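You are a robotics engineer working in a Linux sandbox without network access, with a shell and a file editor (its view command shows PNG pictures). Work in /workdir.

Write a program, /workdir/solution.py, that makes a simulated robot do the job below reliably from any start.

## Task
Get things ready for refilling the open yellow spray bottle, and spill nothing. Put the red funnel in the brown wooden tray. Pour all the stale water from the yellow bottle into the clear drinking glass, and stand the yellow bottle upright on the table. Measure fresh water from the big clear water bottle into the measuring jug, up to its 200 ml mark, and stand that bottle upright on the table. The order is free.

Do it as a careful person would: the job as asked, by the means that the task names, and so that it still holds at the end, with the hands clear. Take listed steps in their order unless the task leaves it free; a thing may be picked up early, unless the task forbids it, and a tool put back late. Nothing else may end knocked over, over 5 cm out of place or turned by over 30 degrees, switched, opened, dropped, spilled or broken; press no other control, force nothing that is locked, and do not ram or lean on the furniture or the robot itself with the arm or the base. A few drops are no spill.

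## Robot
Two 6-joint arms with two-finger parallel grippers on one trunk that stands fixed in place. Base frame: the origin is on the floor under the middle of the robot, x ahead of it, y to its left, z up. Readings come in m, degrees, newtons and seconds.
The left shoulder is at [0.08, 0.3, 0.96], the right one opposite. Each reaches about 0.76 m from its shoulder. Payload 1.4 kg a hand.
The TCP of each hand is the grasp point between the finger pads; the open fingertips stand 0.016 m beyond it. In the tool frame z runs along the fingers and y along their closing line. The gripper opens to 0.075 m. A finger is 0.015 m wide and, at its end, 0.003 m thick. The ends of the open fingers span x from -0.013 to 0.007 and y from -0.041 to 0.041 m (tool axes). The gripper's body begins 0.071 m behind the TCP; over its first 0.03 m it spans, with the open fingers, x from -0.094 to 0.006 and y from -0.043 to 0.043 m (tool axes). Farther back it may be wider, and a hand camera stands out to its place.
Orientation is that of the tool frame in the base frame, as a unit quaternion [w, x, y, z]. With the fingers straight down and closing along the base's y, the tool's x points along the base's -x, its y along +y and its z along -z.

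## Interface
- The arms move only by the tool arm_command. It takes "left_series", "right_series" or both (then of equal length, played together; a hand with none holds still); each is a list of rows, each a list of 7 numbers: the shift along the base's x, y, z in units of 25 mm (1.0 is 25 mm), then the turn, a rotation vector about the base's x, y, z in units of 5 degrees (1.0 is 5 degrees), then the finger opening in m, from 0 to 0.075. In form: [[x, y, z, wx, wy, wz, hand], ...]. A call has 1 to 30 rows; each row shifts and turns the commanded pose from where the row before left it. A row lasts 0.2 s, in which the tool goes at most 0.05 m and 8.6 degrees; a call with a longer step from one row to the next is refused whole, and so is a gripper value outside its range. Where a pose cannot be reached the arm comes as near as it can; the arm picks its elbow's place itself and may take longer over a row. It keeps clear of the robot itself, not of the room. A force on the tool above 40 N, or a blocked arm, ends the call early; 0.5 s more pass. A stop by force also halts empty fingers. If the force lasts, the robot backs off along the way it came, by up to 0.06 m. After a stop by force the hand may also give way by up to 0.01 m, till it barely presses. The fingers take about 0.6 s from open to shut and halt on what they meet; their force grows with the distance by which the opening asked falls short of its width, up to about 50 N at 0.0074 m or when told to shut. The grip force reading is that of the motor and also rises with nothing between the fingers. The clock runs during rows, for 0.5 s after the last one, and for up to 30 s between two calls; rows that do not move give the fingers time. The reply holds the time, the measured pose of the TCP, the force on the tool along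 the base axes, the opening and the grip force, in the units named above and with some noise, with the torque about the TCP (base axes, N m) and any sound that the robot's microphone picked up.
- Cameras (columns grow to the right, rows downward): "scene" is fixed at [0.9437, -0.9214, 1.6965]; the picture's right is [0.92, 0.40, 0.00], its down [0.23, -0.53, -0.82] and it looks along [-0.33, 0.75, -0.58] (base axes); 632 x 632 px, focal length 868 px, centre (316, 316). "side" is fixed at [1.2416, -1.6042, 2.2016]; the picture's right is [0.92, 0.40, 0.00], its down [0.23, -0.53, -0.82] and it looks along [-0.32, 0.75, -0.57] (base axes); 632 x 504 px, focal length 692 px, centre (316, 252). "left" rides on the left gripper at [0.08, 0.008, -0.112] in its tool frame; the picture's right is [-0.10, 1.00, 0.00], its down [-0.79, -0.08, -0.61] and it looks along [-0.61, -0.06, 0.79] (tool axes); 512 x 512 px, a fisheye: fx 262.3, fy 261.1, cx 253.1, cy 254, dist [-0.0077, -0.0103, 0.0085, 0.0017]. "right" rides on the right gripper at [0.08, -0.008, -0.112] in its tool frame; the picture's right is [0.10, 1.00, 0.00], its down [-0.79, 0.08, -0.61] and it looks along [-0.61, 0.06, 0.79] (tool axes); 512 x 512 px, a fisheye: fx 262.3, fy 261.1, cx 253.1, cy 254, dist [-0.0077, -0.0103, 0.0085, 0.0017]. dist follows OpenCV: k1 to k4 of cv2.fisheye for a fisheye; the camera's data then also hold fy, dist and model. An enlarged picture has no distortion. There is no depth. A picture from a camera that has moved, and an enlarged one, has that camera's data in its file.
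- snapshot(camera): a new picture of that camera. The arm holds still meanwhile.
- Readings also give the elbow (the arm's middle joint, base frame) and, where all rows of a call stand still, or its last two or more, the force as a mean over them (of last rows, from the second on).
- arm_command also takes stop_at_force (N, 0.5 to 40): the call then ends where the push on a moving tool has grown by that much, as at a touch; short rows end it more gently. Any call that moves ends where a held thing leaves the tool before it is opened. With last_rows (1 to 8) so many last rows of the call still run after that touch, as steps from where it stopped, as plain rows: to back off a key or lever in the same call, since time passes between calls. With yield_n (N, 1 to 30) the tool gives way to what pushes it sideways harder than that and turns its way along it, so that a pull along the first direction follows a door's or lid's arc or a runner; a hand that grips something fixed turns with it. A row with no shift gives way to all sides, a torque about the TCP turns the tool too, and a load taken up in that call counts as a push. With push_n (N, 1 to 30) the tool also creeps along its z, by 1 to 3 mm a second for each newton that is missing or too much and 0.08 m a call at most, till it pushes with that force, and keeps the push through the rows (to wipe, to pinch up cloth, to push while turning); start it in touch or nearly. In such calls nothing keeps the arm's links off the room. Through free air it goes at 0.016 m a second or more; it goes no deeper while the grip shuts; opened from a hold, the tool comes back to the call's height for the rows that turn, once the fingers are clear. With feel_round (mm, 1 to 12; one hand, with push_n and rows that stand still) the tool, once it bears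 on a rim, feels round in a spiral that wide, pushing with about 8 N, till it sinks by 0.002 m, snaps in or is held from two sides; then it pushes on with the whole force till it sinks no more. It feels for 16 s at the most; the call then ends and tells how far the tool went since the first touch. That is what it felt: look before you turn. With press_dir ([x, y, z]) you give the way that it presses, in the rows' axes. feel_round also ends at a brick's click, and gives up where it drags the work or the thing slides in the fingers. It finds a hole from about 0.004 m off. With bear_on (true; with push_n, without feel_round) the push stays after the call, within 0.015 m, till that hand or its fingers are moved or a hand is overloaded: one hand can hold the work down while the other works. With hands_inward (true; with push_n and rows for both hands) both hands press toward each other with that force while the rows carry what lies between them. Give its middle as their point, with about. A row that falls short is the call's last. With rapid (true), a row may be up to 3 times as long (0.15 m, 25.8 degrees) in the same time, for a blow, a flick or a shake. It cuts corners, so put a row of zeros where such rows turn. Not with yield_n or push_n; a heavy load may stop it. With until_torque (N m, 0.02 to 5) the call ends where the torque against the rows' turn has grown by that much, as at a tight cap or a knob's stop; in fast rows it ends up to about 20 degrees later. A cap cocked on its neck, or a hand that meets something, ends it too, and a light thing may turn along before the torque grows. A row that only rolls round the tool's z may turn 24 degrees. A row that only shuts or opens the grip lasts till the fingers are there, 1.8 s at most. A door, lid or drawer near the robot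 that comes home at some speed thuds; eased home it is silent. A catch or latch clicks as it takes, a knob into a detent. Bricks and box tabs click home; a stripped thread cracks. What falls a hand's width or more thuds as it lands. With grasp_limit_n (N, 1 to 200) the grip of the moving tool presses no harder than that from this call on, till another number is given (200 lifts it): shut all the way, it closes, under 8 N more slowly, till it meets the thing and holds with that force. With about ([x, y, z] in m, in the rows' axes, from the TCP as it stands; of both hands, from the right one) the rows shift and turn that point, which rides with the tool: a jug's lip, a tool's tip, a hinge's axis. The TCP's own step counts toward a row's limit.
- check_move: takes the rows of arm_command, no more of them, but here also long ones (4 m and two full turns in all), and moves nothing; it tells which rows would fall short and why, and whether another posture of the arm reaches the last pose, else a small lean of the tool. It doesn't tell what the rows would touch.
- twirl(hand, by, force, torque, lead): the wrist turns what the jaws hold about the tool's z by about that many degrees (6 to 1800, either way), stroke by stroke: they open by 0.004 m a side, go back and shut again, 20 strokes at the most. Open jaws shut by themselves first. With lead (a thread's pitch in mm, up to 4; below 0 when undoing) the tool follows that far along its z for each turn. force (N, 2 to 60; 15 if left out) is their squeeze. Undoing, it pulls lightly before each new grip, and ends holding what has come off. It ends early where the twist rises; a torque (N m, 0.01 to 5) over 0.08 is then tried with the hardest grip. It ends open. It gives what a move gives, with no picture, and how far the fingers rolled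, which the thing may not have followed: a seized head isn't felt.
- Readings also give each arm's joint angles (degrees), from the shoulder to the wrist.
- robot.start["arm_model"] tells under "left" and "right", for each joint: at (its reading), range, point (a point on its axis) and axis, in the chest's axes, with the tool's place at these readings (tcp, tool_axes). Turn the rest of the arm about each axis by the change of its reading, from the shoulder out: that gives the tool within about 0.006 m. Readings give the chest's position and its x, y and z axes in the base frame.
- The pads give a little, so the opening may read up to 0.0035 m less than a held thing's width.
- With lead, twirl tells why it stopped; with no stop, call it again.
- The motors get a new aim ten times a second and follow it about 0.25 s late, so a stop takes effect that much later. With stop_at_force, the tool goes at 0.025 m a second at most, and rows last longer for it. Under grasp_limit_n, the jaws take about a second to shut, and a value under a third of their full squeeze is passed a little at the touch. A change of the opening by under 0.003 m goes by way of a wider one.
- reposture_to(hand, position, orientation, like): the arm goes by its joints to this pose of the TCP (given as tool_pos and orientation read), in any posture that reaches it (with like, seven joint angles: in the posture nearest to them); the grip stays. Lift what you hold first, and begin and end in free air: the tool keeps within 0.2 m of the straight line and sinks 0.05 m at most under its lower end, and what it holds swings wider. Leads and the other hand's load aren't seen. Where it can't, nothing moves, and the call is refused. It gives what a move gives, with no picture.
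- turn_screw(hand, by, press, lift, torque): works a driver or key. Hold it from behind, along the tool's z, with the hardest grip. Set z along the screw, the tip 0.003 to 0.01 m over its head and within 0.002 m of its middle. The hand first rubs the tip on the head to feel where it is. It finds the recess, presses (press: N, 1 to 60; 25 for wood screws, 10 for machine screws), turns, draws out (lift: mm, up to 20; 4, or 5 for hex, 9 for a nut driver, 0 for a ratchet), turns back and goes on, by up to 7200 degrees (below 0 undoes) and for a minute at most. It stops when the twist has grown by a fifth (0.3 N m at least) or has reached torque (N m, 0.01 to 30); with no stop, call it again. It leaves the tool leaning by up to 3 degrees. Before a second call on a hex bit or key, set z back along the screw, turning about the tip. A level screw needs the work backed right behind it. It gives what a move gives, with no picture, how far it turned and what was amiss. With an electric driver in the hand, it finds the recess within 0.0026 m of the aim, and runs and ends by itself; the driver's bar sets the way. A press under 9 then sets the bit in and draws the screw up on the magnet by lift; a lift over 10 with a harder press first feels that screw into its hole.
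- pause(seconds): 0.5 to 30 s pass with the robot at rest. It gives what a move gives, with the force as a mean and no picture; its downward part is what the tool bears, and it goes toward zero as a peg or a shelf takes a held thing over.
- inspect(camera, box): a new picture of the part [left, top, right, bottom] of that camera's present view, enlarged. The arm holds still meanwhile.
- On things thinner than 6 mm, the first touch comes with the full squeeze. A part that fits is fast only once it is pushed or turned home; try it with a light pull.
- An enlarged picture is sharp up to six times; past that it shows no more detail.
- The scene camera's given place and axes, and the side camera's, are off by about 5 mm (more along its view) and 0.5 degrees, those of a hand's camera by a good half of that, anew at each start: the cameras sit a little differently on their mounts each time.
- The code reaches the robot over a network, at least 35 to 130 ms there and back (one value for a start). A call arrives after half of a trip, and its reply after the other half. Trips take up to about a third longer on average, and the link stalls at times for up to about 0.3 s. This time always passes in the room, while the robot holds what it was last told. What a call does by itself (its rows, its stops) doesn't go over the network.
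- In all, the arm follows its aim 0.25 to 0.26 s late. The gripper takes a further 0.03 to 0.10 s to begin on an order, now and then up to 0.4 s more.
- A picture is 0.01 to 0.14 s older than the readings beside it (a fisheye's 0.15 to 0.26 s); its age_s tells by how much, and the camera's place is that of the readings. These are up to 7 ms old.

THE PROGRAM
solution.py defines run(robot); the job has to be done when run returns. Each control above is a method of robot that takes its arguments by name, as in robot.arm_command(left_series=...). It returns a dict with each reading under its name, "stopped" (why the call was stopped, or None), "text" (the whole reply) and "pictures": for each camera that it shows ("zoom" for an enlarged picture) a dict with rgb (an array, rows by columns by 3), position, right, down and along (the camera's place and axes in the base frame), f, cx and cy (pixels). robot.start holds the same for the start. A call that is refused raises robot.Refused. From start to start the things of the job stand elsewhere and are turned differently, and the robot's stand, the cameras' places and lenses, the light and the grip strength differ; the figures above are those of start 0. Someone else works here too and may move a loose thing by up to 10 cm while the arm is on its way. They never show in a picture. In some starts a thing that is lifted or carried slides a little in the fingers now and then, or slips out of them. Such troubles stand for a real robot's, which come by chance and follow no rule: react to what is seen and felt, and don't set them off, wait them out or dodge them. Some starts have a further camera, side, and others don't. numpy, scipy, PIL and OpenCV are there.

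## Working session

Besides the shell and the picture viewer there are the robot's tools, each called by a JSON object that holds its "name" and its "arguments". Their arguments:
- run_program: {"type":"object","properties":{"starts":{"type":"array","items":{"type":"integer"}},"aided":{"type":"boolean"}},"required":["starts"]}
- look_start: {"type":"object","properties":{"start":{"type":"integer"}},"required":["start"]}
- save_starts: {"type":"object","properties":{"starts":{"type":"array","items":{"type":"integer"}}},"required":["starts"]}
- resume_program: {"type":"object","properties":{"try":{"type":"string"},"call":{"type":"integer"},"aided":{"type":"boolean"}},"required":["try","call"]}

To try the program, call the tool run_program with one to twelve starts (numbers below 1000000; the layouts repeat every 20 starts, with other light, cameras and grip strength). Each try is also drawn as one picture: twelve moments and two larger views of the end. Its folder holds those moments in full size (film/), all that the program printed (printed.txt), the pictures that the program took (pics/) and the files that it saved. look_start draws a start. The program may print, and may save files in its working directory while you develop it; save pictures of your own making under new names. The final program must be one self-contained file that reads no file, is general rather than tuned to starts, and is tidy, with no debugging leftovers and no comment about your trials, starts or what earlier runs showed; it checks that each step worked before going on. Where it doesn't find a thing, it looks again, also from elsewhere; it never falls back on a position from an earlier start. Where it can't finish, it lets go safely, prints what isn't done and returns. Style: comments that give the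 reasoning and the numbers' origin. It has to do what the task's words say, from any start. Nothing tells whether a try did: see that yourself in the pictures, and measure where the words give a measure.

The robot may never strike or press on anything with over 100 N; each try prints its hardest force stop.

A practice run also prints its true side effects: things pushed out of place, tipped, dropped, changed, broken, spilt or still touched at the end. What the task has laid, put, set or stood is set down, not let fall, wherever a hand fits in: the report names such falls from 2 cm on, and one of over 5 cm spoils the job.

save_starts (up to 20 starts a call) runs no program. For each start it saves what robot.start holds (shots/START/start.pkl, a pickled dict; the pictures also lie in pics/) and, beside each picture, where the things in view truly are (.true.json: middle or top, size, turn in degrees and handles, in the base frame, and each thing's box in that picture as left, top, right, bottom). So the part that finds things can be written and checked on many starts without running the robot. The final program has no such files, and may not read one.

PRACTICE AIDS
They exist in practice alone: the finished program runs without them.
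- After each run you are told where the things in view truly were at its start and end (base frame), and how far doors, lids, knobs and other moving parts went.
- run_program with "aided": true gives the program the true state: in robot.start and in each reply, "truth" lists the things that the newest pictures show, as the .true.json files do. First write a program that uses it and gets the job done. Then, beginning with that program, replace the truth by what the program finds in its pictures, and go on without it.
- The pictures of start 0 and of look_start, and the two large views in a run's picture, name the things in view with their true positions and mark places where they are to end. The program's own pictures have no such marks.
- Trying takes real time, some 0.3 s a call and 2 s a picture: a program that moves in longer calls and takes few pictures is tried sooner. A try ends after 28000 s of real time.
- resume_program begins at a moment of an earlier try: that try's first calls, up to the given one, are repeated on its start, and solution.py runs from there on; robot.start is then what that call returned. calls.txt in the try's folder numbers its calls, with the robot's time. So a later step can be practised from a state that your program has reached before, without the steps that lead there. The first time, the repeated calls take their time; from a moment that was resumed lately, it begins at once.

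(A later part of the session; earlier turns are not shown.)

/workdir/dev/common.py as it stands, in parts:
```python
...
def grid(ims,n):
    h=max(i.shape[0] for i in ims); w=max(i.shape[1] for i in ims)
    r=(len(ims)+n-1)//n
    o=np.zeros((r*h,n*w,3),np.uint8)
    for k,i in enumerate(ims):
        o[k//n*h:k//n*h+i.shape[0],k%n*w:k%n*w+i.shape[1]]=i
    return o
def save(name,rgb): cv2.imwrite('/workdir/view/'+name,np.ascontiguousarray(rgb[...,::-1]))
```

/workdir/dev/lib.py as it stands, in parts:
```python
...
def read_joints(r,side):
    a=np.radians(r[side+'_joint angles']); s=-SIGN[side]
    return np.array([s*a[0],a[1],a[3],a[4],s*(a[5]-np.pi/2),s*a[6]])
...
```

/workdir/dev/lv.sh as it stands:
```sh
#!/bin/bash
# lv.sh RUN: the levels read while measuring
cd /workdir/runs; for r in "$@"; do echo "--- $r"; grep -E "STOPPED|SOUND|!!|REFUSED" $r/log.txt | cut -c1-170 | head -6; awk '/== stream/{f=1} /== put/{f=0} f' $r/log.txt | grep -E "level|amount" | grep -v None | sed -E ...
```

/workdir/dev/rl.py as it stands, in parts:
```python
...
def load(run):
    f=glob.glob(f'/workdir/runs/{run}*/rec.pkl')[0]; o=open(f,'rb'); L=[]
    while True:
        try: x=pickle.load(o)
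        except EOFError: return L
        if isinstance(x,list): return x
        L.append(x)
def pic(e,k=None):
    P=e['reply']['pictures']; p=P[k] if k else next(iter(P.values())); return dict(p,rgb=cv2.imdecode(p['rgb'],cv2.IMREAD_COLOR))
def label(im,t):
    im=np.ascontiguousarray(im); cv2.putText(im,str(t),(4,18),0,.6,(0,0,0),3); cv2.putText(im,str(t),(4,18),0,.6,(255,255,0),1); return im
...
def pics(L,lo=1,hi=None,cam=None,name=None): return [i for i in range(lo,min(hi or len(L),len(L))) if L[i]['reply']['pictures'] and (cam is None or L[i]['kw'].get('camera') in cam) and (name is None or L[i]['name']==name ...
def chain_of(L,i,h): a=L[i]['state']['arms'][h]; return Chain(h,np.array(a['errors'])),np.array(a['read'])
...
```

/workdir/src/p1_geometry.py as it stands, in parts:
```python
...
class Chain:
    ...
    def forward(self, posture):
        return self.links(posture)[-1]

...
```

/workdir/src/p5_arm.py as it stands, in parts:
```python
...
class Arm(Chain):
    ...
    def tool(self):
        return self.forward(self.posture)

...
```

{"name": "run_program", "arguments": {"starts": [34,35,36,38,39,25], "aided": true}}

```text
start 34: the program ran to its end; ended at 419 s after 488 calls; force stops 0; side effects: none; picture: runs/018_start34/film.png
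truly, at the start (base frame, m): funnel middle [0.22, -0.121, 0.782], turned 74.0 degrees; tray top [0.68, -0.01, 0.759], turned -90.0 degrees; yellow spray bottle middle [0.421, 0.214, 0.827], turned -29.0 degrees; tumbler middle [0.236, 0.152, 0.796], turned -40.0 degrees; pine table top [0.528, 0.2, 0.75], turned -90.0 degrees; big water bottle middle [0.367, -0.242, 0.908], turned -15.0 degrees; measuring jug middle [0.444, -0.063, 0.822], turned -101.0 degrees; paper towel middle [0.586, -0.383, 0.751], its own corners [[0.526, -0.321, 0.75], [0.526, -0.321, 0.751], [0.67, -0.361, 0.751], [0.67, -0.361, 0.75]], 54% lying open; paper towel middle [0.578, -0.397, 0.755], its own corners [[0.491, -0.333, 0.752], [0.491, -0.333, 0.753], [0.684, -0.376, 0.755], [0.684, -0.376, 0.755]], 54% lying open; paper towel middle [0.579, -0.399, 0.757], its own corners [[0.492, -0.334, 0.754], [0.491, -0.336, 0.755], [0.685, -0.379, 0.757], [0.685, -0.378, 0.756]], 54% lying open; paper towel middle [0.587, -0.385, 0.752], its own corners [[0.525, -0.323, 0.752], [0.525, -0.324, 0.752], [0.672, -0.363, 0.752], [0.672, -0.363, 0.751]], 55% lying open; paper towel middle [0.592, -0.396, 0.754], its own corners [[0.518, -0.33, 0.754], [0.518, -0.33, 0.755], [0.69, -0.377, 0.754], [0.69, -0.377, 0.753]], 54% lying open; paper towel middle [0.594, -0.394, 0.753], its own corners [[0.522, -0.325, 0.753], [0.522, -0.325, 0.753], [0.692, -0.38, 0.751], [0.692, -0.379, 0.75]], 54% lying open; sponge middle [0.51, 0.4, 0.766]; teaspoon middle [0.505, 0.54, 0.757], turned -82.0 degrees; bottle cap middle [0.75, -0.25, 0.759], turned -90.0 degrees
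truly, at the end (base frame, m): funnel middle [0.666, 0.048, 0.791], turned -175.0 degrees; tray top [0.68, -0.01, 0.759], turned -90.0 degrees; yellow spray bottle middle [0.425, 0.211, 0.827], turned -29.0 degrees; tumbler middle [0.236, 0.152, 0.796], turned -40.0 degrees; pine table top [0.528, 0.2, 0.75], turned -90.0 degrees; big water bottle middle [0.369, -0.25, 0.908], turned -16.0 degrees; measuring jug middle [0.444, -0.063, 0.822], turned -101.0 degrees
truly, parts that move: blue sprayer nozzle turns from 0 (shut) to 180 (open) degrees: 180 at the start, 180 to 180 on the way, 180 at the end; blue sprayer trigger turns from 0 (shut) to 24 (open) degrees: -0 at the start, -0 to -0 on the way, -0 at the end; yellow sprayer nozzle turns from 0 (shut) to 180 (open) degrees: 180 at the start, 180 to 180 on the way, 180 at the end; yellow sprayer trigger turns from 0 (shut) to 24 (open) degrees: -0 at the start, -0 to -0 on the way, -0 at the end; kitchen scale tare button slides from 0 (shut) to 2 (open) mm: -0 at the start, -0 to -0 on the way, -0 at the end
Done: putting the funnel in the tray.
Done: emptying the yellow bottle into the glass and standing it up.
Done: measuring 200 ml into the jug and standing the big bottle up.
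The jug holds about 200 ml.

start 35: the program ran to its end; ended at 370 s after 457 calls; force stops 0; side effects: none; picture: runs/018_start35/film.png
truly, at the start (base frame, m): funnel middle [0.328, -0.085, 0.782], turned 168.0 degrees; tray top [0.68, 0.04, 0.759], turned -90.0 degrees; yellow spray bottle middle [0.601, 0.296, 0.827], turned -116.0 degrees; tumbler middle [0.297, 0.147, 0.796], turned 92.0 degrees; pine table top [0.528, 0.25, 0.75], turned -90.0 degrees; big water bottle middle [0.389, -0.231, 0.908], turned 35.0 degrees; measuring jug middle [0.458, 0.073, 0.822], turned 179.0 degrees; paper towel middle [0.579, -0.349, 0.757], its own corners [[0.492, -0.284, 0.754], [0.491, -0.286, 0.755], [0.685, -0.329, 0.757], [0.685, -0.328, 0.756]], 54% lying open; paper towel middle [0.578, -0.347, 0.755], its own corners [[0.491, -0.283, 0.752], [0.491, -0.283, 0.753], [0.684, -0.326, 0.755], [0.684, -0.326, 0.755]], 54% lying open; paper towel middle [0.587, -0.335, 0.752], its own corners [[0.525, -0.273, 0.752], [0.525, -0.274, 0.752], [0.672, -0.313, 0.752], [0.672, -0.313, 0.751]], 55% lying open; paper towel middle [0.586, -0.333, 0.751], its own corners [[0.526, -0.271, 0.75], [0.526, -0.271, 0.751], [0.67, -0.311, 0.751], [0.67, -0.311, 0.75]], 54% lying open; paper towel middle [0.592, -0.346, 0.754], its own corners [[0.518, -0.28, 0.754], [0.518, -0.28, 0.755], [0.69, -0.327, 0.754], [0.69, -0.327, 0.753]], 54% lying open; paper towel middle [0.594, -0.344, 0.753], its own corners [[0.522, -0.275, 0.753], [0.522, -0.275, 0.753], [0.692, -0.33, 0.751], [0.692, -0.329, 0.75]], 54% lying open; sponge middle [0.51, 0.45, 0.766]; bottle cap middle [0.75, -0.2, 0.759], turned -90.0 degrees; teaspoon middle [0.505, 0.59, 0.757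], turned -82.0 degrees
truly, at the end (base frame, m): funnel middle [0.635, 0.099, 0.791], turned -177.0 degrees; tray top [0.68, 0.04, 0.759], turned -90.0 degrees; yellow spray bottle middle [0.606, 0.297, 0.827], turned -116.0 degrees; tumbler middle [0.297, 0.147, 0.796], turned 92.0 degrees; pine table top [0.528, 0.25, 0.75], turned -90.0 degrees; big water bottle middle [0.391, -0.232, 0.908], turned 35.0 degrees; measuring jug middle [0.458, 0.073, 0.822], turned 179.0 degrees
truly, parts that move: blue sprayer nozzle turns from 0 (shut) to 180 (open) degrees: 180 at the start, 180 to 180 on the way, 180 at the end; blue sprayer trigger turns from 0 (shut) to 24 (open) degrees: -0 at the start, -0 to -0 on the way, -0 at the end; yellow sprayer nozzle turns from 0 (shut) to 180 (open) degrees: 180 at the start, 180 to 180 on the way, 180 at the end; yellow sprayer trigger turns from 0 (shut) to 24 (open) degrees: -0 at the start, -0 to -0 on the way, -0 at the end
Done: putting the funnel in the tray.
Done: emptying the yellow bottle into the glass and standing it up.
Done: measuring 200 ml into the jug and standing the big bottle up.
The jug holds about 197 ml.

start 36: the program ran to its end; ended at 570 s after 646 calls; force stops 0; side effects: funnel tipped; funnel was let fall 4 cm into its place; picture: runs/018_start36/film.png
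truly, at the start (base frame, m): funnel middle [0.23, 0.039, 0.782], turned -94.0 degrees; tray top [0.68, 0.04, 0.759], turned -90.0 degrees; yellow spray bottle middle [0.491, 0.29, 0.827], turned 2.0 degrees; tumbler middle [0.281, 0.204, 0.796], turned 127.0 degrees; pine table top [0.528, 0.25, 0.75], turned -90.0 degrees; big water bottle middle [0.318, -0.132, 0.908], turned 177.0 degrees; measuring jug middle [0.465, -0.002, 0.822], turned -109.0 degrees; sponge middle [0.51, 0.45, 0.766]; paper towel middle [0.579, -0.349, 0.757], its own corners [[0.492, -0.284, 0.754], [0.491, -0.286, 0.755], [0.685, -0.329, 0.757], [0.685, -0.328, 0.756]], 54% lying open; paper towel middle [0.578, -0.347, 0.755], its own corners [[0.491, -0.283, 0.752], [0.491, -0.283, 0.753], [0.684, -0.326, 0.755], [0.684, -0.326, 0.755]], 54% lying open; paper towel middle [0.586, -0.333, 0.751], its own corners [[0.526, -0.271, 0.75], [0.526, -0.271, 0.751], [0.67, -0.311, 0.751], [0.67, -0.311, 0.75]], 54% lying open; paper towel middle [0.587, -0.335, 0.752], its own corners [[0.525, -0.273, 0.752], [0.525, -0.274, 0.752], [0.672, -0.313, 0.752], [0.672, -0.313, 0.751]], 55% lying open; paper towel middle [0.592, -0.346, 0.754], its own corners [[0.518, -0.28, 0.754], [0.518, -0.28, 0.755], [0.69, -0.327, 0.754], [0.69, -0.327, 0.753]], 54% lying open; paper towel middle [0.594, -0.344, 0.753], its own corners [[0.522, -0.275, 0.753], [0.522, -0.275, 0.753], [0.692, -0.33, 0.751], [0.692, -0.329, 0.75]], 54% lying open; teaspoon middle [0.505, 0.59, 0.757], turned -82.0 degrees; hand mirror middle [0.64, 0.53, 0.756], turned -86.0 degrees
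truly, at the end (base frame, m): funnel middle [0.602, 0.141, 0.798], turned 100.0 degrees; tray top [0.68, 0.04, 0.759], turned -90.0 degrees; yellow spray bottle middle [0.498, 0.291, 0.827], turned 2.0 degrees; tumbler middle [0.281, 0.204, 0.796], turned 128.0 degrees; pine table top [0.528, 0.25, 0.75], turned -90.0 degrees; big water bottle middle [0.321, -0.135, 0.908], turned 169.0 degrees; measuring jug middle [0.418, -0.068, 0.822], turned -110.0 degrees
truly, parts that move: blue sprayer nozzle turns from 0 (shut) to 180 (open) degrees: 180 at the start, 180 to 180 on the way, 180 at the end; blue sprayer trigger turns from 0 (shut) to 24 (open) degrees: -0 at the start, -0 to -0 on the way, -0 at the end; yellow sprayer trigger turns from 0 (shut) to 24 (open) degrees: -0 at the start, -0 to -0 on the way, -0 at the end; yellow sprayer nozzle turns from 0 (shut) to 180 (open) degrees: 180 at the start, 180 to 180 on the way, 180 at the end
Planning anew: the jug did not stay in place.
Trouble: the funnel has slipped out of the fingers.
Planning anew: the funnel did not stay in place.
Planning anew: the funnel did not stay in place.
Planning anew: the funnel did not stay in place.
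Planning anew: the funnel did not stay in place.
Planning anew: the funnel did not stay in place.
Trouble: the things do not stay in place.
Trouble: neither arm can take and use the funnel.
Trouble: neither arm can take and use the funnel.
Not done: putting the funnel in the tray.
Done: emptying the yellow bottle into the glass and standing it up.
Done: measuring 200 ml into the jug and standing the big bottle up.
The jug holds about 203 ml.

start 38: the program ran to its end; ended at 378 s after 448 calls; force stops 0; side effects: none; picture: runs/018_start38/film.png
truly, at the start (base frame, m): funnel middle [0.312, 0.015, 0.782], turned -70.0 degrees; tray top [0.68, 0.04, 0.759], turned -90.0 degrees; yellow spray bottle middle [0.502, 0.194, 0.827], turned 110.0 degrees; tumbler middle [0.367, 0.196, 0.796], turned -48.0 degrees; pine table top [0.528, 0.25, 0.75], turned -90.0 degrees; big water bottle middle [0.408, -0.165, 0.908], turned 53.0 degrees; measuring jug middle [0.471, 0.038, 0.822], turned 91.0 degrees; paper towel middle [0.579, -0.349, 0.757], its own corners [[0.492, -0.284, 0.754], [0.491, -0.286, 0.755], [0.685, -0.329, 0.757], [0.685, -0.328, 0.756]], 54% lying open; paper towel middle [0.578, -0.347, 0.755], its own corners [[0.491, -0.283, 0.752], [0.491, -0.283, 0.753], [0.684, -0.326, 0.755], [0.684, -0.326, 0.755]], 54% lying open; sponge middle [0.51, 0.45, 0.766]; paper towel middle [0.586, -0.333, 0.751], its own corners [[0.526, -0.271, 0.75], [0.526, -0.271, 0.751], [0.67, -0.311, 0.751], [0.67, -0.311, 0.75]], 54% lying open; paper towel middle [0.587, -0.335, 0.752], its own corners [[0.525, -0.273, 0.752], [0.525, -0.274, 0.752], [0.672, -0.313, 0.752], [0.672, -0.313, 0.751]], 55% lying open; paper towel middle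 [0.592, -0.346, 0.754], its own corners [[0.518, -0.28, 0.754], [0.518, -0.28, 0.755], [0.69, -0.327, 0.754], [0.69, -0.327, 0.753]], 54% lying open; paper towel middle [0.594, -0.344, 0.753], its own corners [[0.522, -0.275, 0.753], [0.522, -0.275, 0.753], [0.692, -0.33, 0.751], [0.692, -0.329, 0.75]], 54% lying open; teaspoon middle [0.505, 0.59, 0.757], turned -82.0 degrees; hand mirror middle [0.64, 0.53, 0.756], turned -86.0 degrees
truly, at the end (base frame, m): funnel middle [0.649, 0.124, 0.791], turned -62.0 degrees; tray top [0.68, 0.04, 0.759], turned -90.0 degrees; yellow spray bottle middle [0.506, 0.19, 0.827], turned 110.0 degrees; tumbler middle [0.367, 0.196, 0.796], turned -48.0 degrees; pine table top [0.528, 0.25, 0.75], turned -90.0 degrees; big water bottle middle [0.412, -0.17, 0.908], turned 54.0 degrees; measuring jug middle [0.471, 0.038, 0.822], turned 91.0 degrees
truly, parts that move: blue sprayer trigger turns from 0 (shut) to 24 (open) degrees: -0 at the start, -0 to -0 on the way, -0 at the end; blue sprayer nozzle turns from 0 (shut) to 180 (open) degrees: 180 at the start, 180 to 180 on the way, 180 at the end; yellow sprayer nozzle turns from 0 (shut) to 180 (open) degrees: 180 at the start, 180 to 180 on the way, 180 at the end; yellow sprayer trigger turns from 0 (shut) to 24 (open) degrees: -0 at the start, -0 to -0 on the way, -0 at the end
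Done: putting the funnel in the tray.
Done: emptying the yellow bottle into the glass and standing it up.
Done: measuring 200 ml into the jug and standing the big bottle up.
The jug holds about 196 ml.

start 39: the program ran to its end; ended at 413 s after 467 calls; force stops 0; side effects: none; picture: runs/018_start39/film.png
truly, at the start (base frame, m): funnel middle [0.38, -0.05, 0.782], turned -76.0 degrees; tray top [0.73, 0.09, 0.759], turned -90.0 degrees; yellow spray bottle middle [0.656, 0.332, 0.827], turned 11.0 degrees; tumbler middle [0.31, 0.2, 0.796], turned 175.0 degrees; pine table top [0.578, 0.3, 0.75], turned -90.0 degrees; big water bottle middle [0.472, -0.161, 0.908], turned -98.0 degrees; measuring jug middle [0.474, 0.146, 0.822], turned 9.0 degrees; paper towel middle [0.629, -0.299, 0.757], its own corners [[0.542, -0.234, 0.754], [0.541, -0.236, 0.755], [0.735, -0.279, 0.757], [0.735, -0.278, 0.756]], 54% lying open; paper towel middle [0.628, -0.297, 0.755], its own corners [[0.541, -0.233, 0.752], [0.541, -0.233, 0.753], [0.734, -0.276, 0.755], [0.734, -0.276, 0.755]], 54% lying open; paper towel middle [0.636, -0.283, 0.751], its own corners [[0.576, -0.221, 0.75], [0.576, -0.221, 0.751], [0.72, -0.261, 0.751], [0.72, -0.261, 0.75]], 54% lying open; paper towel middle [0.637, -0.285, 0.752], its own corners [[0.575, -0.223, 0.752], [0.575, -0.224, 0.752], [0.722, -0.263, 0.752], [0.722, -0.263, 0.751]], 55% lying open; paper towel middle [0.642, -0.296, 0.754], its own corners [[0.568, -0.23, 0.754], [0.568, -0.23, 0.755], [0.74, -0.277, 0.754], [0.74, -0.277, 0.753]], 54% lying open; paper towel middle [0.644, -0.294, 0.753], its own corners [[0.572, -0.225, 0.753], [0.572, -0.225, 0.753], [0.742, -0.28, 0.751], [0.742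, -0.279, 0.75]], 54% lying open; sponge middle [0.56, 0.5, 0.766]; teaspoon middle [0.555, 0.64, 0.757], turned -82.0 degrees; hand mirror middle [0.69, 0.58, 0.756], turned -86.0 degrees
truly, at the end (base frame, m): funnel middle [0.72, 0.141, 0.791], turned -53.0 degrees; tray top [0.73, 0.09, 0.759], turned -90.0 degrees; yellow spray bottle middle [0.664, 0.33, 0.827], turned 11.0 degrees; tumbler middle [0.31, 0.2, 0.796], turned 175.0 degrees; pine table top [0.578, 0.3, 0.75], turned -90.0 degrees; big water bottle middle [0.474, -0.167, 0.908], turned -101.0 degrees; measuring jug middle [0.474, 0.146, 0.822], turned 9.0 degrees
truly, parts that move: blue sprayer trigger turns from 0 (shut) to 24 (open) degrees: -0 at the start, -0 to -0 on the way, -0 at the end; blue sprayer nozzle turns from 0 (shut) to 180 (open) degrees: 180 at the start, 180 to 180 on the way, 180 at the end; yellow sprayer trigger turns from 0 (shut) to 24 (open) degrees: -0 at the start, -0 to -0 on the way, -0 at the end; yellow sprayer nozzle turns from 0 (shut) to 180 (open) degrees: 180 at the start, 180 to 180 on the way, 180 at the end
Done: putting the funnel in the tray.
Done: emptying the yellow bottle into the glass and standing it up.
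Done: measuring 200 ml into the jug and standing the big bottle up.
The jug holds about 206 ml.

start 25: the program ran to its end; ended at 397 s after 444 calls; force stops 0; side effects: none; picture: runs/018_start25/film.png
truly, at the start (base frame, m): funnel middle [0.354, -0.039, 0.782], turned 8.0 degrees; tray top [0.73, -0.01, 0.759], turned -90.0 degrees; yellow spray bottle middle [0.548, 0.186, 0.827], turned 25.0 degrees; tumbler middle [0.394, 0.167, 0.796], turned -79.0 degrees; pine table top [0.578, 0.2, 0.75], turned -90.0 degrees; big water bottle middle [0.609, -0.257, 0.908], turned -155.0 degrees; measuring jug middle [0.53, -0.035, 0.822], turned -90.0 degrees; sponge middle [0.56, 0.4, 0.766]; paper towel middle [0.628, -0.397, 0.755], its own corners [[0.541, -0.333, 0.752], [0.541, -0.333, 0.753], [0.734, -0.376, 0.755], [0.734, -0.376, 0.755]], 54% lying open; paper towel middle [0.629, -0.399, 0.757], its own corners [[0.542, -0.334, 0.754], [0.541, -0.336, 0.755], [0.735, -0.379, 0.757], [0.735, -0.378, 0.756]], 54% lying open; paper towel middle [0.636, -0.383, 0.751], its own corners [[0.576, -0.321, 0.75], [0.576, -0.321, 0.751], [0.72, -0.361, 0.751], [0.72, -0.361, 0.75]], 54% lying open; paper towel middle [0.637, -0.385, 0.752], its own corners [[0.575, -0.323, 0.752], [0.575, -0.324, 0.752], [0.722, -0.363, 0.752], [0.722, -0.363, 0.751]], 55% lying open; paper towel middle [0.642, -0.396, 0.754], its own corners [[0.568, -0.33, 0.754], [0.568, -0.33, 0.755], [0.74, -0.377, 0.754], [0.74, -0.377, 0.753]], 54% lying open; paper towel middle [0.644, -0.394, 0.753], its own corners [[0.572, -0.325, 0.753], [0.572, -0.325, 0.753], [0.742, -0.38, 0.751], [0.742, -0.379, 0.75]], 54% lying open; teaspoon middle [0.555, 0.54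, 0.757], turned -82.0 degrees; hand mirror middle [0.69, 0.48, 0.756], turned -86.0 degrees
truly, at the end (base frame, m): funnel middle [0.697, -0.071, 0.791], turned -67.0 degrees; tray top [0.73, -0.01, 0.759], turned -90.0 degrees; yellow spray bottle middle [0.552, 0.184, 0.827], turned 25.0 degrees; tumbler middle [0.394, 0.167, 0.796], turned -79.0 degrees; pine table top [0.578, 0.2, 0.75], turned -90.0 degrees; big water bottle middle [0.612, -0.254, 0.908], turned -149.0 degrees; measuring jug middle [0.53, -0.035, 0.822], turned -90.0 degrees
truly, parts that move: blue sprayer trigger turns from 0 (shut) to 24 (open) degrees: -0 at the start, -0 to -0 on the way, -0 at the end; yellow sprayer trigger turns from 0 (shut) to 24 (open) degrees: -0 at the start, -0 to -0 on the way, -0 at the end; yellow sprayer nozzle turns from 0 (shut) to 180 (open) degrees: 180 at the start, 180 to 180 on the way, 180 at the end; blue sprayer nozzle turns from 0 (shut) to 180 (open) degrees: 180 at the start, 180 to 180 on the way, 180 at the end
Done: putting the funnel in the tray.
Done: emptying the yellow bottle into the glass and standing it up.
Done: measuring 200 ml into the jug and standing the big bottle up.
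The jug holds about 196 ml.
```

```bash
cd /workdir; dev/lv.sh $(ls runs | tail -6)
```

```text
--- 018_start25
311s 84@91.9;312s 93@92.8;313s 107@92.8;314s 116@93.2;315s 136@93.5;320s 154@86.5;325s 158@86.2;331s 160@87.1;336s 175@88.6;342s 188@88.3;348s 196@88.2;348s    amount 196;

--- 018_start34
332s 80@91.9;333s 86@91.9;334s 98@92.7;335s 114@92.7;336s 126@93.6;337s 146@93.6;342s 161@87.3;348s 168@87.6;353s 180@88.2;359s 193@89.1;364s 200@89.0;364s    amount 200;

--- 018_start35
303s 86@91.0;304s 101@91.9;305s 106@93.1;306s 142@93.1;307s 154@93.1;311s 177@88.5;316s 197@89.5;316s    amount 197;

--- 018_start36
26 30s !! review the jug did not stay in place 
67 68s STOPPED stopped in row 4 (left hand): the held thing left the tool; the commanded pose is now the measured one
69 70s !! arrive the funnel has slipped out of the fingers 
111 102s !! review the funnel did not stay in place 
145 135s !! review the funnel did not stay in place 
180 169s !! review the funnel did not stay in place 
346s 109@92.4;347s 123@93.2;348s 140@93.2;349s 155@94.0;354s 179@88.0;359s 187@88.0;364s 193@88.6;370s 203@88.8;370s    amount 203;

--- 018_start38
295s 82@91.9;296s 83@92.6;297s 102@92.6;298s 113@93.6;299s 133@93.6;304s 148@87.5;309s 155@87.4;315s 168@88.8;320s 196@89.2;320s    amount 196;

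--- 018_start39
342s 71@92.1;343s 77@92.2;344s 89@93.4;345s 107@93.5;346s 126@94.5;347s 161@94.9;351s 183@90.5;357s 206@91.1;357s    amount 206;
```

```bash
cd /workdir; sed -n '1,200p' runs/018_start36/log.txt | awk '$1>=44 && $1<=150' | cut -c1-170 | head -60; sed -n '58,72p' runs/018_start36/calls.txt | cut -c1-200; cat dev/rl.py
```

```text
44 50s      hand l ok blur 3>1 [-0.1 -1.   0.9] d 0.9 0.3 b0.76/0.6
45 50s      hand r ok blur 2>2 [ 3.7  3.  -1.5] d 0.8 0.1 y0.65/0.7 b0.79/1.0 j0.71/1.0 t0.68/0.8
45 50s      search gla 3 old 0.59/0.5 new 0.61 [-1.  1.  0.]
46 50s      load 0.90 d [ 1.1  2.4 -0.5] tilt 1.3 > 2.2 w 0.0139
46 50s == put l fun wall 99
46 50s    way l 5 goal [-17  59  49  33  10   7] gap 35
47 55s      WIDTH 0.0139 0.0119
51 57s      hand l ok blur 3>1 [-0.2 -1.   1.2] d 1.5 0.2 b0.56/0.5 j0.57/0.8 t0.72/0.2
52 57s      hand r ok blur 2>1 [ 3.7  3.  -1.5] d 0.2 0.1 y0.63/0.7 b0.79/1.0 j0.72/1.0 g0.78/0.7 t0.67/0.8
57 62s      hand l ok blur 4>1 [-0.1 -0.7  1.5] d 3.4 0.5 b0.70/0.4 j0.47/0.8 t0.72/0.5
58 62s      hand r ok blur 1>1 [ 3.7  3.1 -1.5] d 0.2 0.0 y0.68/1.0 b0.79/1.0 j0.72/1.0 g0.77/0.7 t0.69/0.8
61 64s      hand l ok blur 3>1 [-0.1 -0.6  1.5] d 1.6 0.2 j0.51/0.3 t0.78/0.6
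62 64s      hand r ok blur 1>1 [ 3.7  3.1 -1.5] d 0.0 0.0 y0.68/1.0 b0.79/1.0 j0.72/1.0 g0.81/0.7 t0.66/0.8
63 66s      WIDTH 0.0119 0.0099
64 66s      hand l ok blur 2>1 [-0.2 -0.4  1.4] d 0.2 0.2 t0.72/0.7
66 66s      hand r ok blur 1>1 [ 3.7  3.1 -1.4] d 0.1 0.0 y0.69/1.0 b0.80/1.0 j0.71/1.0 g0.82/0.7 t0.68/0.8
67 68s STOPPED stopped in row 4 (left hand): the held thing left the tool; the commanded pose is now the measured one
68 70s    regain
69 70s !! arrive the funnel has slipped out of the fingers 
70 72s == clear_hands  wall 140
70 72s    way l 2 goal [ 12 -36  98  67   5  45] gap 72
79 82s    way l 2 goal [ 12 -36  98  67   5  45] gap 72
82 83s      hand l ok blur 4>2 [-0.2 -0.7  1.4] d 3.7 1.0 y0.37/1.0 b0.72/0.8 j0.57/1.0 g0.87/1.0 t0.68/1.0 f0.18/1.0
83 83s      hand r ok blur 1>1 [ 3.7  3.1 -1.4] d 0.1 0.0 y0.72/1.0 b0.79/1.0 j0.71/1.0 g0.74/0.7 t0.64/0.8 f0.20/1.0
83 83s      search fun 3 old 0.23/1.0 new 0.50 [108. 115.   0.]
86 83s      hand l ok blur 2>2 [-0.2 -0.7  1.4] d 1.0 0.1 y0.36/1.0 b0.73/0.8 j0.57/1.0 g0.86/1.0 t0.67/1.0 f0.37/1.0
87 83s      hand r ok blur 1>1 [ 3.7  3.2 -1.4] d 0.1 0.0 y0.71/1.0 b0.79/1.0 j0.71/1.0 g0.74/0.7 t0.65/0.8 f0.35/1.0
87 83s      search fun 3 old 0.49/1.0 new 0.48 [ -4. -12.   0.]
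87 83s == take yellow bottle wall 169
87 83s    way l 4 goal [  4  11 160 -54  11   4] gap 33
90 88s      hand l ok blur 2>1 [-0.2 -0.7  1.3] d 1.7 0.2 y0.40/1.0 b0.67/0.2 j0.51/0.8 g0.91/0.3 t0.71/0.9 f0.47/1.0
91 88s      hand r ok blur 1>1 [ 3.7  3.2 -1.4] d 0.1 0.0 y0.73/1.0 b0.79/1.0 j0.71/1.0 g0.74/0.7 t0.65/0.8 f0.32/1.0
91 88s      search fun 3 old 0.49/1.0 new 0.49 [-1.  2.  0.]
94 91s      hand l ok blur 2>1 [-0.3 -0.9  1.3] d 2.1 0.2 y0.49/1.0 j0.51/0.4 t0.70/0.8 f0.29/0.7
95 91s      hand r ok blur 1>1 [ 3.8  3.2 -1.4] d 0.1 0.0 y0.73/1.0 b0.79/1.0 j0.72/1.0 g0.75/0.7 t0.65/0.8 f0.34/1.0
95 91s      search fun 3 old 0.44/1.0 new 0.48 [18. 47.  0.]
98 94s      hand l ok blur 2>1 [-0.4 -0.5  1.6] d 4.1 0.4 y0.67/1.0 j0.57/0.4 t0.72/0.7 f0.26/0.7
99 94s      hand r ok blur 1>1 [ 3.8  3.2 -1.3] d 0.1 0.0 y0.70/1.0 b0.78/1.0 j0.71/1.0 g0.76/0.6 t0.66/0.8 f0.35/1.0
99 94s      search fun 3 old 0.40/1.0 new 0.48 [13. 39.  0.]
102 96s      hand l ok blur 2>1 [-0.3 -0.7  1.6] d 2.2 0.2 y0.78/1.0 j0.51/0.4 g0.75/0.3 t0.64/0.6 f0.25/0.5
103 96s      hand r ok blur 1>1 [ 3.8  3.2 -1.3] d 0.1 0.0 y0.71/1.0 b0.77/1.0 j0.71/1.0 g0.80/0.6 t0.67/0.8 f0.33/1.0
103 96s      search fun 3 old 0.36/1.0 new 0.45 [12. 41.  0.]
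105 99s      hand l ok blur 2>1 [-0.3 -0.7  1.6] d 1.1 0.1 y0.82/1.0 j0.52/0.4 t0.60/0.7 f0.26/0.9
107 99s      hand r ok blur 1>1 [ 3.8  3.3 -1.3] d 0.1 0.0 y0.71/1.0 b0.77/1.0 j0.72/1.0 g0.81/0.6 t0.65/0.8 f0.34/1.0
107 99s      search fun 3 old 0.34/1.0 new 0.44 [-33.  24.   0.]
110 102s      hand l ok blur 1>1 [-0.2 -0.7  1.6] d 0.2 0.0 y0.82/1.0 j0.53/0.4 t0.58/0.7 f0.29/0.9
111 102s      hand r ok blur 1>1 [ 3.8  3.3 -1.3] d 0.1 0.0 y0.73/1.0 b0.78/1.0 j0.72/1.0 g0.81/0.6 t0.65/0.8 f0.34/1.0
111 102s      search fun 3 old 0.34/1.0 new 0.45 [-34.  25.   0.]
111 102s !! review the funnel did not stay in place 
111 102s    way l 3 goal [ 12 -36  98  67   5  45] gap 71
116 112s      hand l ok blur 3>2 [-0.7 -0.5  1.4] d 2.4 0.5 y0.37/1.0 b0.75/0.8 j0.58/1.0 g0.86/0.9 t0.65/1.0 f0.36/1.0
117 112s      hand r ok blur 1>1 [ 3.8  3.3 -1.3] d 0.0 0.0 y0.71/1.0 b0.79/1.0 j0.71/1.0 g0.73/0.6 t0.66/0.8 f0.33/1.0
117 112s      search fun 3 old 0.50/1.0 new 0.46 [ 75. 139.   0.]
117 112s    way r 2 goal [-12 -36  98  67  -5 -45] gap 70
120 114s      hand l ok blur 2>1 [-0.8 -0.4  1.4] d 0.9 0.1 y0.39/1.0 b0.76/0.8 j0.58/1.0 g0.86/0.9 t0.65/1.0 f0.37/1.0
121 114s      hand r ok blur 1>1 [ 3.8  3.3 -1.2] d 0.3 0.1 y0.70/1.0 b0.78/1.0 j0.71/1.0 g0.80/0.6 t0.66/0.8 f0.33/1.0
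121 114s      search fun 3 old 0.50/1.0 new 0.45 [ 76. 139.   0.]
121 114s    way l 2 goal [-28 -26  88  72   5   0] gap 75
124 119s      hand l ok blur 3>1 [-0.6 -0.5  1.5] d 2.5 0.4 y0.38/1.0 b0.75/1.0 j0.67/1.0 t0.68/1.0 f0.43/1.0
125 119s      hand r ok blur 1>1 [ 3.8  3.3 -1.2] d 0.0 0.0 y0.69/1.0 b0.78/1.0 j0.71/1.0 g0.85/0.6 t0.66/0.8 f0.37/1.0
58 62.0 s snapshot
59 63.8 s arm_command
60 63.9 s snapshot
61 64.0 s snapshot
62 64.1 s snapshot
63 66.1 s arm_command
64 66.1 s snapshot
65 66.2 s snapshot
66 66.3 s snapshot
67 67.9 s arm_command
68 69.5 s pause
69 70.2 s reposture_to
70 72.2 s arm_command
71 74.0 s arm_command
72 74.0 s snapshot
from lib import *
def load(run):
    f=glob.glob(f'/workdir/runs/{run}*/rec.pkl')[0]; o=open(f,'rb'); L=[]
    while True:
        try: x=pickle.load(o)
        except EOFError: return L
        if isinstance(x,list): return x
        L.append(x)
def pic(e,k=None):
    P=e['reply']['pictures']; p=P[k] if k else next(iter(P.values())); return dict(p,rgb=cv2.imdecode(p['rgb'],cv2.IMREAD_COLOR))
def label(im,t):
    im=np.ascontiguousarray(im); cv2.putText(im,str(t),(4,18),0,.6,(0,0,0),3); cv2.putText(im,str(t),(4,18),0,.6,(255,255,0),1); return im
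def show(L,idx,n,size=400,name='a.png',gain=1.):
    ims=[]
    for i in idx:
        im=pic(L[i])['rgb']; c=L[i]['kw'].get('camera')
        if c in SIGN: im=im[::-1,::-1]
        im=np.clip(im*gain,0,255).astype(np.uint8)
        ims.append(label(cv2.resize(im,(size,size*im.shape[0]//im.shape[1]),interpolation=cv2.INTER_AREA),'%d %s %s'%(i,c,L[i]['tag'])))
    save(name,grid(ims,n))
def pics(L,lo=1,hi=None,cam=None,name=None): return [i for i in range(lo,min(hi or len(L),len(L))) if L[i]['reply']['pictures'] and (cam is None or L[i]['kw'].get('camera') in cam) and (name is None or L[i]['name']==name)]
def chain_of(L,i,h): a=L[i]['state']['arms'][h]; return Chain(h,np.array(a['errors'])),np.array(a['read'])
def view_of(L,i):
    e=L[i]; st=e['state']; c=e['kw']['camera']; k=min(i+1,len(L)-1); S={}
    for h,a in st['arms'].items():
        ch,q=chain_of(L,i,h); cc,rr=body(ch,q,a['width']); m=np.r_[0:CAMERA.start,FINGERS] if h==c else np.r_[0:len(rr)]; S[h]=cc[m],rr[m]
    if c in st['fixed']: cam=Pose(*L[k]['state']['fixed'][c])
    else: cam=chain_of(L,k,c)[0].forward(chain_of(L,i,c)[1])@Pose(*st['arms'][c]['mount'])
    return View(c,pic(e),cam,S)
def held_of(L,i):
    for h,a in L[i]['state']['arms'].items():
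        if a['load']: ch,q=chain_of(L,i,h); t=Thing(*a['load']); return t.at(ch.forward(q)@t)
def things_of(L,i): return {n:Thing(n,*v) for n,v in L[i]['state']['things'].items()}
def times(run,L):
    T=[float(l.split()[1]) for l in open(glob.glob(f'/workdir/runs/{run}*/calls.txt')[0])]; return [0]+T[-(len(L)-1):]
```

View /workdir/runs/018_start36/film.png

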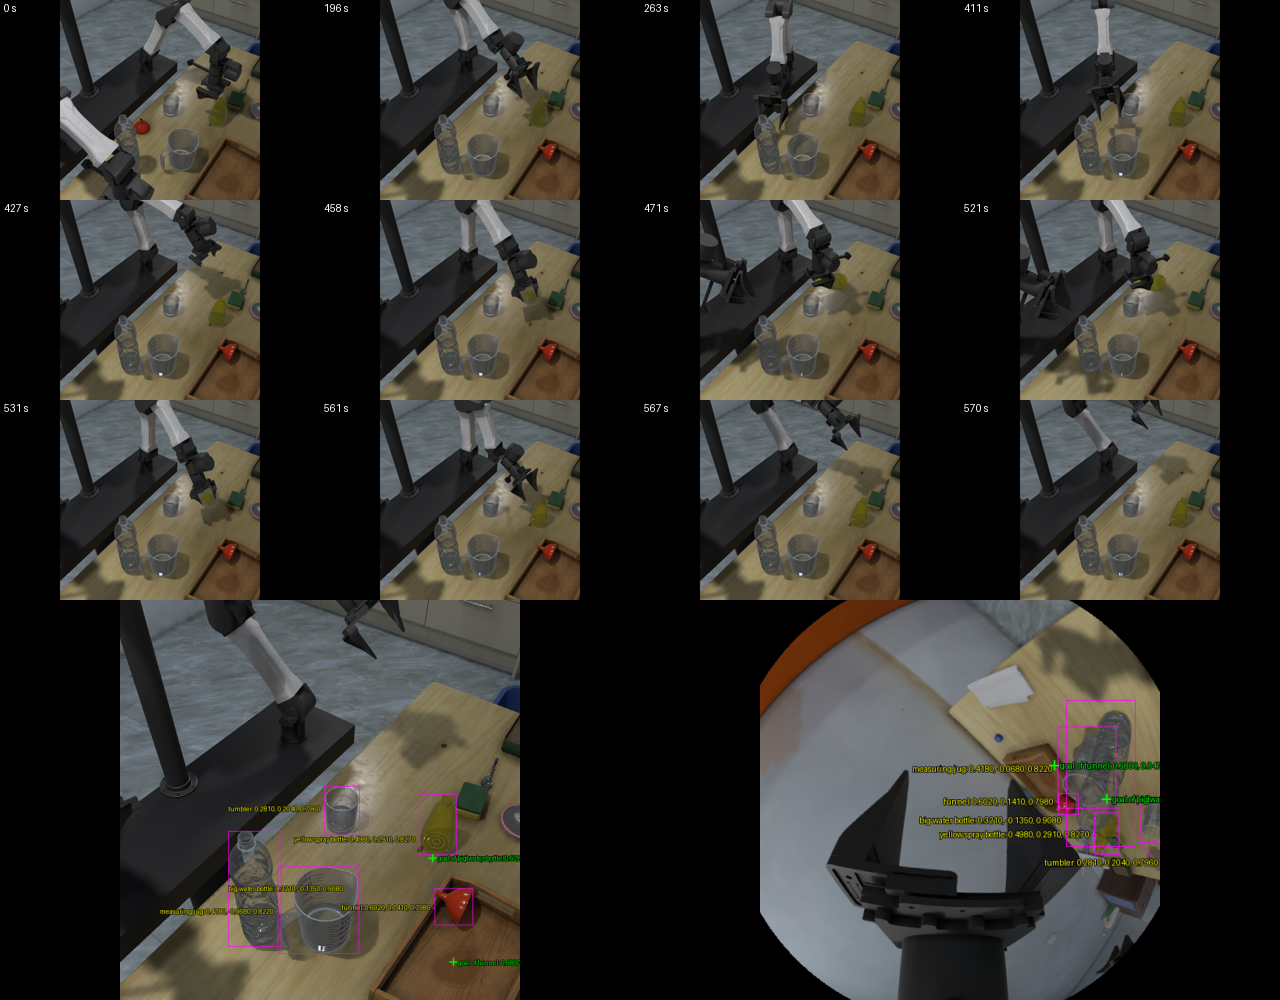

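```bash
cd /workdir/dev; export OMP_NUM_THREADS=1; cat > sl1.py <<'EOF'
import sys; from rl import *
np.set_printoptions(precision=1,suppress=True,linewidth=200)
L=load(sys.argv[1]); a,b=int(sys.argv[2]),int(sys.argv[3]); name=sys.argv[4]; side=sys.argv[5]
for i in range(a,b):
    r=L[i]['reply']
    if L[i]['name'] in('snapshot','inspect') and len(sys.argv)<7: continue
    t=[t for t in r.get('truth',[]) if t['name']==name]
    if side+'_tool_pos' not in r: continue
    ch,_=chain_of(L,a,side); q=read_joints(r,side); tool=ch.forward(q)
    d=(np.array(t[0]['centre'])-tool.p)*1000 if t else None
    print(i,L[i]['name'][:6],r['time'],'w %.1f f %.1f'%(r[side+'_gripper_width']*1000,r[side+'_gripper_force']),'z %.0f'%((tool.p[2]-.75)*1000),d,None if d is None else d@tool.R, t and {k:v for k,v in t[0].items() if k in('tilt','yaw','lean')}, len(L[i]['kw'].get(side+'_series',[])))
EOF
python sl1.py 018_start36 36 70 funnel left; python sl1.py 016_start12 118 165 "yellow spray bottle" left | head -24; grep -c WIDTH ../runs/01[468]*/log.txt | grep -v ":0"; python - <<'EOF'
from rl import *
L=load('018_start36'); print([t for t in L[-2]['reply'].get('truth',[]) if t['name']=='funnel'], [t for t in L[0]['reply'].get('truth',[]) if t['name']=='funnel'])
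EOF
```

```text
36 arm_co 42.5 w 50.2 f 0.0 z 66 [-11.6 -13.5 -34.2] [ 8.5  3.6 37.5] {'yaw': -94.0, 'tilt': 0} 3
37 arm_co 43.7 w 50.2 f 0.0 z 55 [ -4.5  -7.4 -23.3] [ 8.7  3.3 23. ] {'yaw': -94.0, 'tilt': 0} 3
39 arm_co 44.8 w 50.2 f 0.1 z 54 [ -3.6  -7.5 -21.8] [ 8.4  3.9 21.4] {'yaw': -94.0, 'tilt': 0} 2
40 arm_co 47.5 w 13.9 f 38.3 z 54 [ -0.6  -2.2 -21.9] [13.1  1.5 17.7] {'yaw': -94.0, 'tilt': 1} 5
41 arm_co 48.9 w 13.9 f 38.4 z 68 [  0.9  -2.  -22.5] [14.4  2.5 17.3] {'yaw': -94.0, 'tilt': 1} 4
42 arm_co 50.4 w 13.9 f 37.9 z 114 [  1.6  -2.5 -23. ] [14.6  2.8 17.8] {'yaw': -94.0, 'tilt': 2} 5
47 arm_co 54.8 w 11.9 f 38.8 z 220 [  6.9  -3.6 -30. ] [20.9  3.  22.7] {'yaw': -69.0, 'tilt': 8} 8
49 arm_co 56.8 w 11.9 f 39.4 z 277 [  9.2  -3.2 -29.8] [21.   3.8 23. ] {'yaw': -49.0, 'tilt': 10} 7
53 arm_co 59.4 w 11.9 f 39.0 z 270 [  7.    1.  -32.4] [23.1  3.2 23.5] {'yaw': -26.0, 'tilt': 7} 8
55 arm_co 61.7 w 11.9 f 38.6 z 263 [  5.    2.4 -35.5] [26.2  3.4 24.4] {'yaw': -4.0, 'tilt': 7} 8
59 arm_co 63.8 w 11.9 f 39.4 z 199 [  0.7   4.5 -37.4] [28.3  3.2 24.6] {'yaw': 9.0, 'tilt': 3} 6
63 arm_co 66.1 w 9.9 f 39.5 z 163 [ -3.3   7.2 -40.5] [32.9  3.6 24.7] {'yaw': 23.0, 'tilt': 4} 4
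67 arm_co 67.9 w 0.0 f 38.9 z 127 [-42.2  49.5 -78.5] [98.1 22.4 16.5] {'yaw': 100.0, 'tilt': 86} 4
68 pause 69.5 w 0.0 f 39.1 z 127 [-42.3  49.2 -78.5] [98.  22.1 16.6] {'yaw': 100.0, 'tilt': 86} 0
69 repost 70.2 w 0.0 f 38.7 z 127 [-42.3  49.2 -78.5] [98.  22.1 16.6] {'yaw': 100.0, 'tilt': 86} 0
119 arm_co 121.0 w 75.0 f 0.0 z 90 [ 35.   -1.7 -13. ] [ 0.2 -1.8 37.3] {'yaw': 106.0, 'tilt': 0} 2
120 arm_co 122.3 w 75.0 f 0.1 z 89 [ 17.3  -1.8 -12.2] [ 5.5 -1.9 20.4] {'yaw': 106.0, 'tilt': 0} 3
121 arm_co 123.7 w 75.0 f 0.1 z 90 [ -2.2  -2.  -13.4] [13.3 -1.9  2.5] {'yaw': 106.0, 'tilt': 0} 4
123 arm_co 124.9 w 75.0 f 0.0 z 89 [ -2.1  -3.6 -12.4] [12.4 -3.5  2.3] {'yaw': 106.0, 'tilt': 0} 2
124 arm_co 127.1 w 60.2 f 34.9 z 89 [ -2.3  -4.5 -12.3] [12.3 -4.4  2.1] {'yaw': 106.0, 'tilt': 0} 5
125 arm_co 129.2 w 58.8 f 41.3 z 99 [ -2.5  -2.9 -15.7] [15.6 -3.   3.3] {'yaw': 105.0, 'tilt': 1} 5
126 arm_co 130.9 w 58.8 f 40.4 z 140 [ -2.6  -3.7 -16.6] [16.4 -3.9  3.5] {'yaw': 105.0, 'tilt': 1} 5
133 arm_co 133.6 w 58.8 f 41.1 z 140 [ -2.7  -3.7 -16.6] [16.4 -4.   3.5] {'yaw': 105.0, 'tilt': 1} 2
135 arm_co 135.8 w 58.8 f 40.8 z 234 [ -1.1   2.1 -17.9] [17.3 -2.   4.9] {'yaw': 95.0, 'tilt': 12} 7
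137 arm_co 137.9 w 58.8 f 41.0 z 335 [  1.7   4.1 -17. ] [16.2 -2.6  6.1] {'yaw': 84.0, 'tilt': 23} 7
139 arm_co 141.3 w 58.8 f 40.6 z 281 [  1.5  12.7 -11.2] [16.2 -0.2  5.1] {'yaw': 46.0, 'tilt': 47} 13
141 arm_co 144.7 w 57.7 f 35.6 z 241 [ 8.5 18.5 -6.5] [20.9  1.   4.5] {'yaw': -5.0, 'tilt': 62} 13
143 arm_co 146.7 w 57.7 f 34.9 z 214 [11.2 18.  -3.8] [21.3  1.6  2.5] {'yaw': -18.0, 'tilt': 64} 6
146 arm_co 149.0 w 57.7 f 35.1 z 189 [14.3 16.4 -3.8] [21.9  1.3  2.1] {'yaw': -30.0, 'tilt': 63} 6
152 arm_co 152.2 w 57.7 f 35.3 z 189 [14.3 16.4 -3.8] [21.9  1.3  2.1] {'yaw': -30.0, 'tilt': 63} 0
154 arm_co 154.1 w 57.7 f 34.9 z 189 [14.3 16.4 -3.8] [21.9  1.3  2.1] {'yaw': -30.0, 'tilt': 63} 0
156 arm_co 156.7 w 57.7 f 35.3 z 188 [14.7 16.1 -3.4] [22.   1.8  1.6] {'yaw': -30.0, 'tilt': 63} 0
157 arm_co 157.9 w 57.7 f 35.3 z 188 [14.  17.6 -3.5] [22.6 -0.1  2.6] {'yaw': -32.0, 'tilt': 66} 3
158 arm_co 159.6 w 57.7 f 35.0 z 186 [14.8 17.4 -1.6] [22.7  0.9  3.2] {'yaw': -33.0, 'tilt': 72} 5
159 arm_co 161.2 w 57.7 f 35.1 z 183 [15.1 17.4  0.8] [22.8  1.1  3.2] {'yaw': -35.0, 'tilt': 78} 5
160 arm_co 162.8 w 57.7 f 35.3 z 179 [14.7 18.3  2.6] [23.2  0.2  3.9] {'yaw': -36.0, 'tilt': 84} 5
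../runs/016_start12/log.txt:2
../runs/018_start36/log.txt:2
[{'name': 'funnel', 'centre': [0.602, 0.141, 0.798], 'size': [0.091, 0.08, 0.064], 'yaw': 100.0, 'tilt': 86, 'foot_top_z': [0.746, 0.851]}] [{'name': 'funnel', 'centre': [0.23, 0.039, 0.782], 'size': [0.091, 0.08, 0.064], 'yaw': -94.0, 'tilt': 0, 'foot_top_z': [0.75, 0.813]}]
```

```bash
cd /workdir/dev; export OMP_NUM_THREADS=1; python - <<'EOF'
from rl import *
L=load('018_start36'); idx=[i for i in pics(L,36,67,cam=['left'])]; print(idx)
ims=[]
for i in idx[-6:]:
    im=pic(L[i])['rgb'][::-1,::-1][110:370,130:390]; ims.append(label(cv2.resize(im,(330,330),interpolation=cv2.INTER_CUBIC),i))
save('a.png',grid(ims,3))
EOF
```

```text
[38, 44, 51, 57, 61, 64]
```

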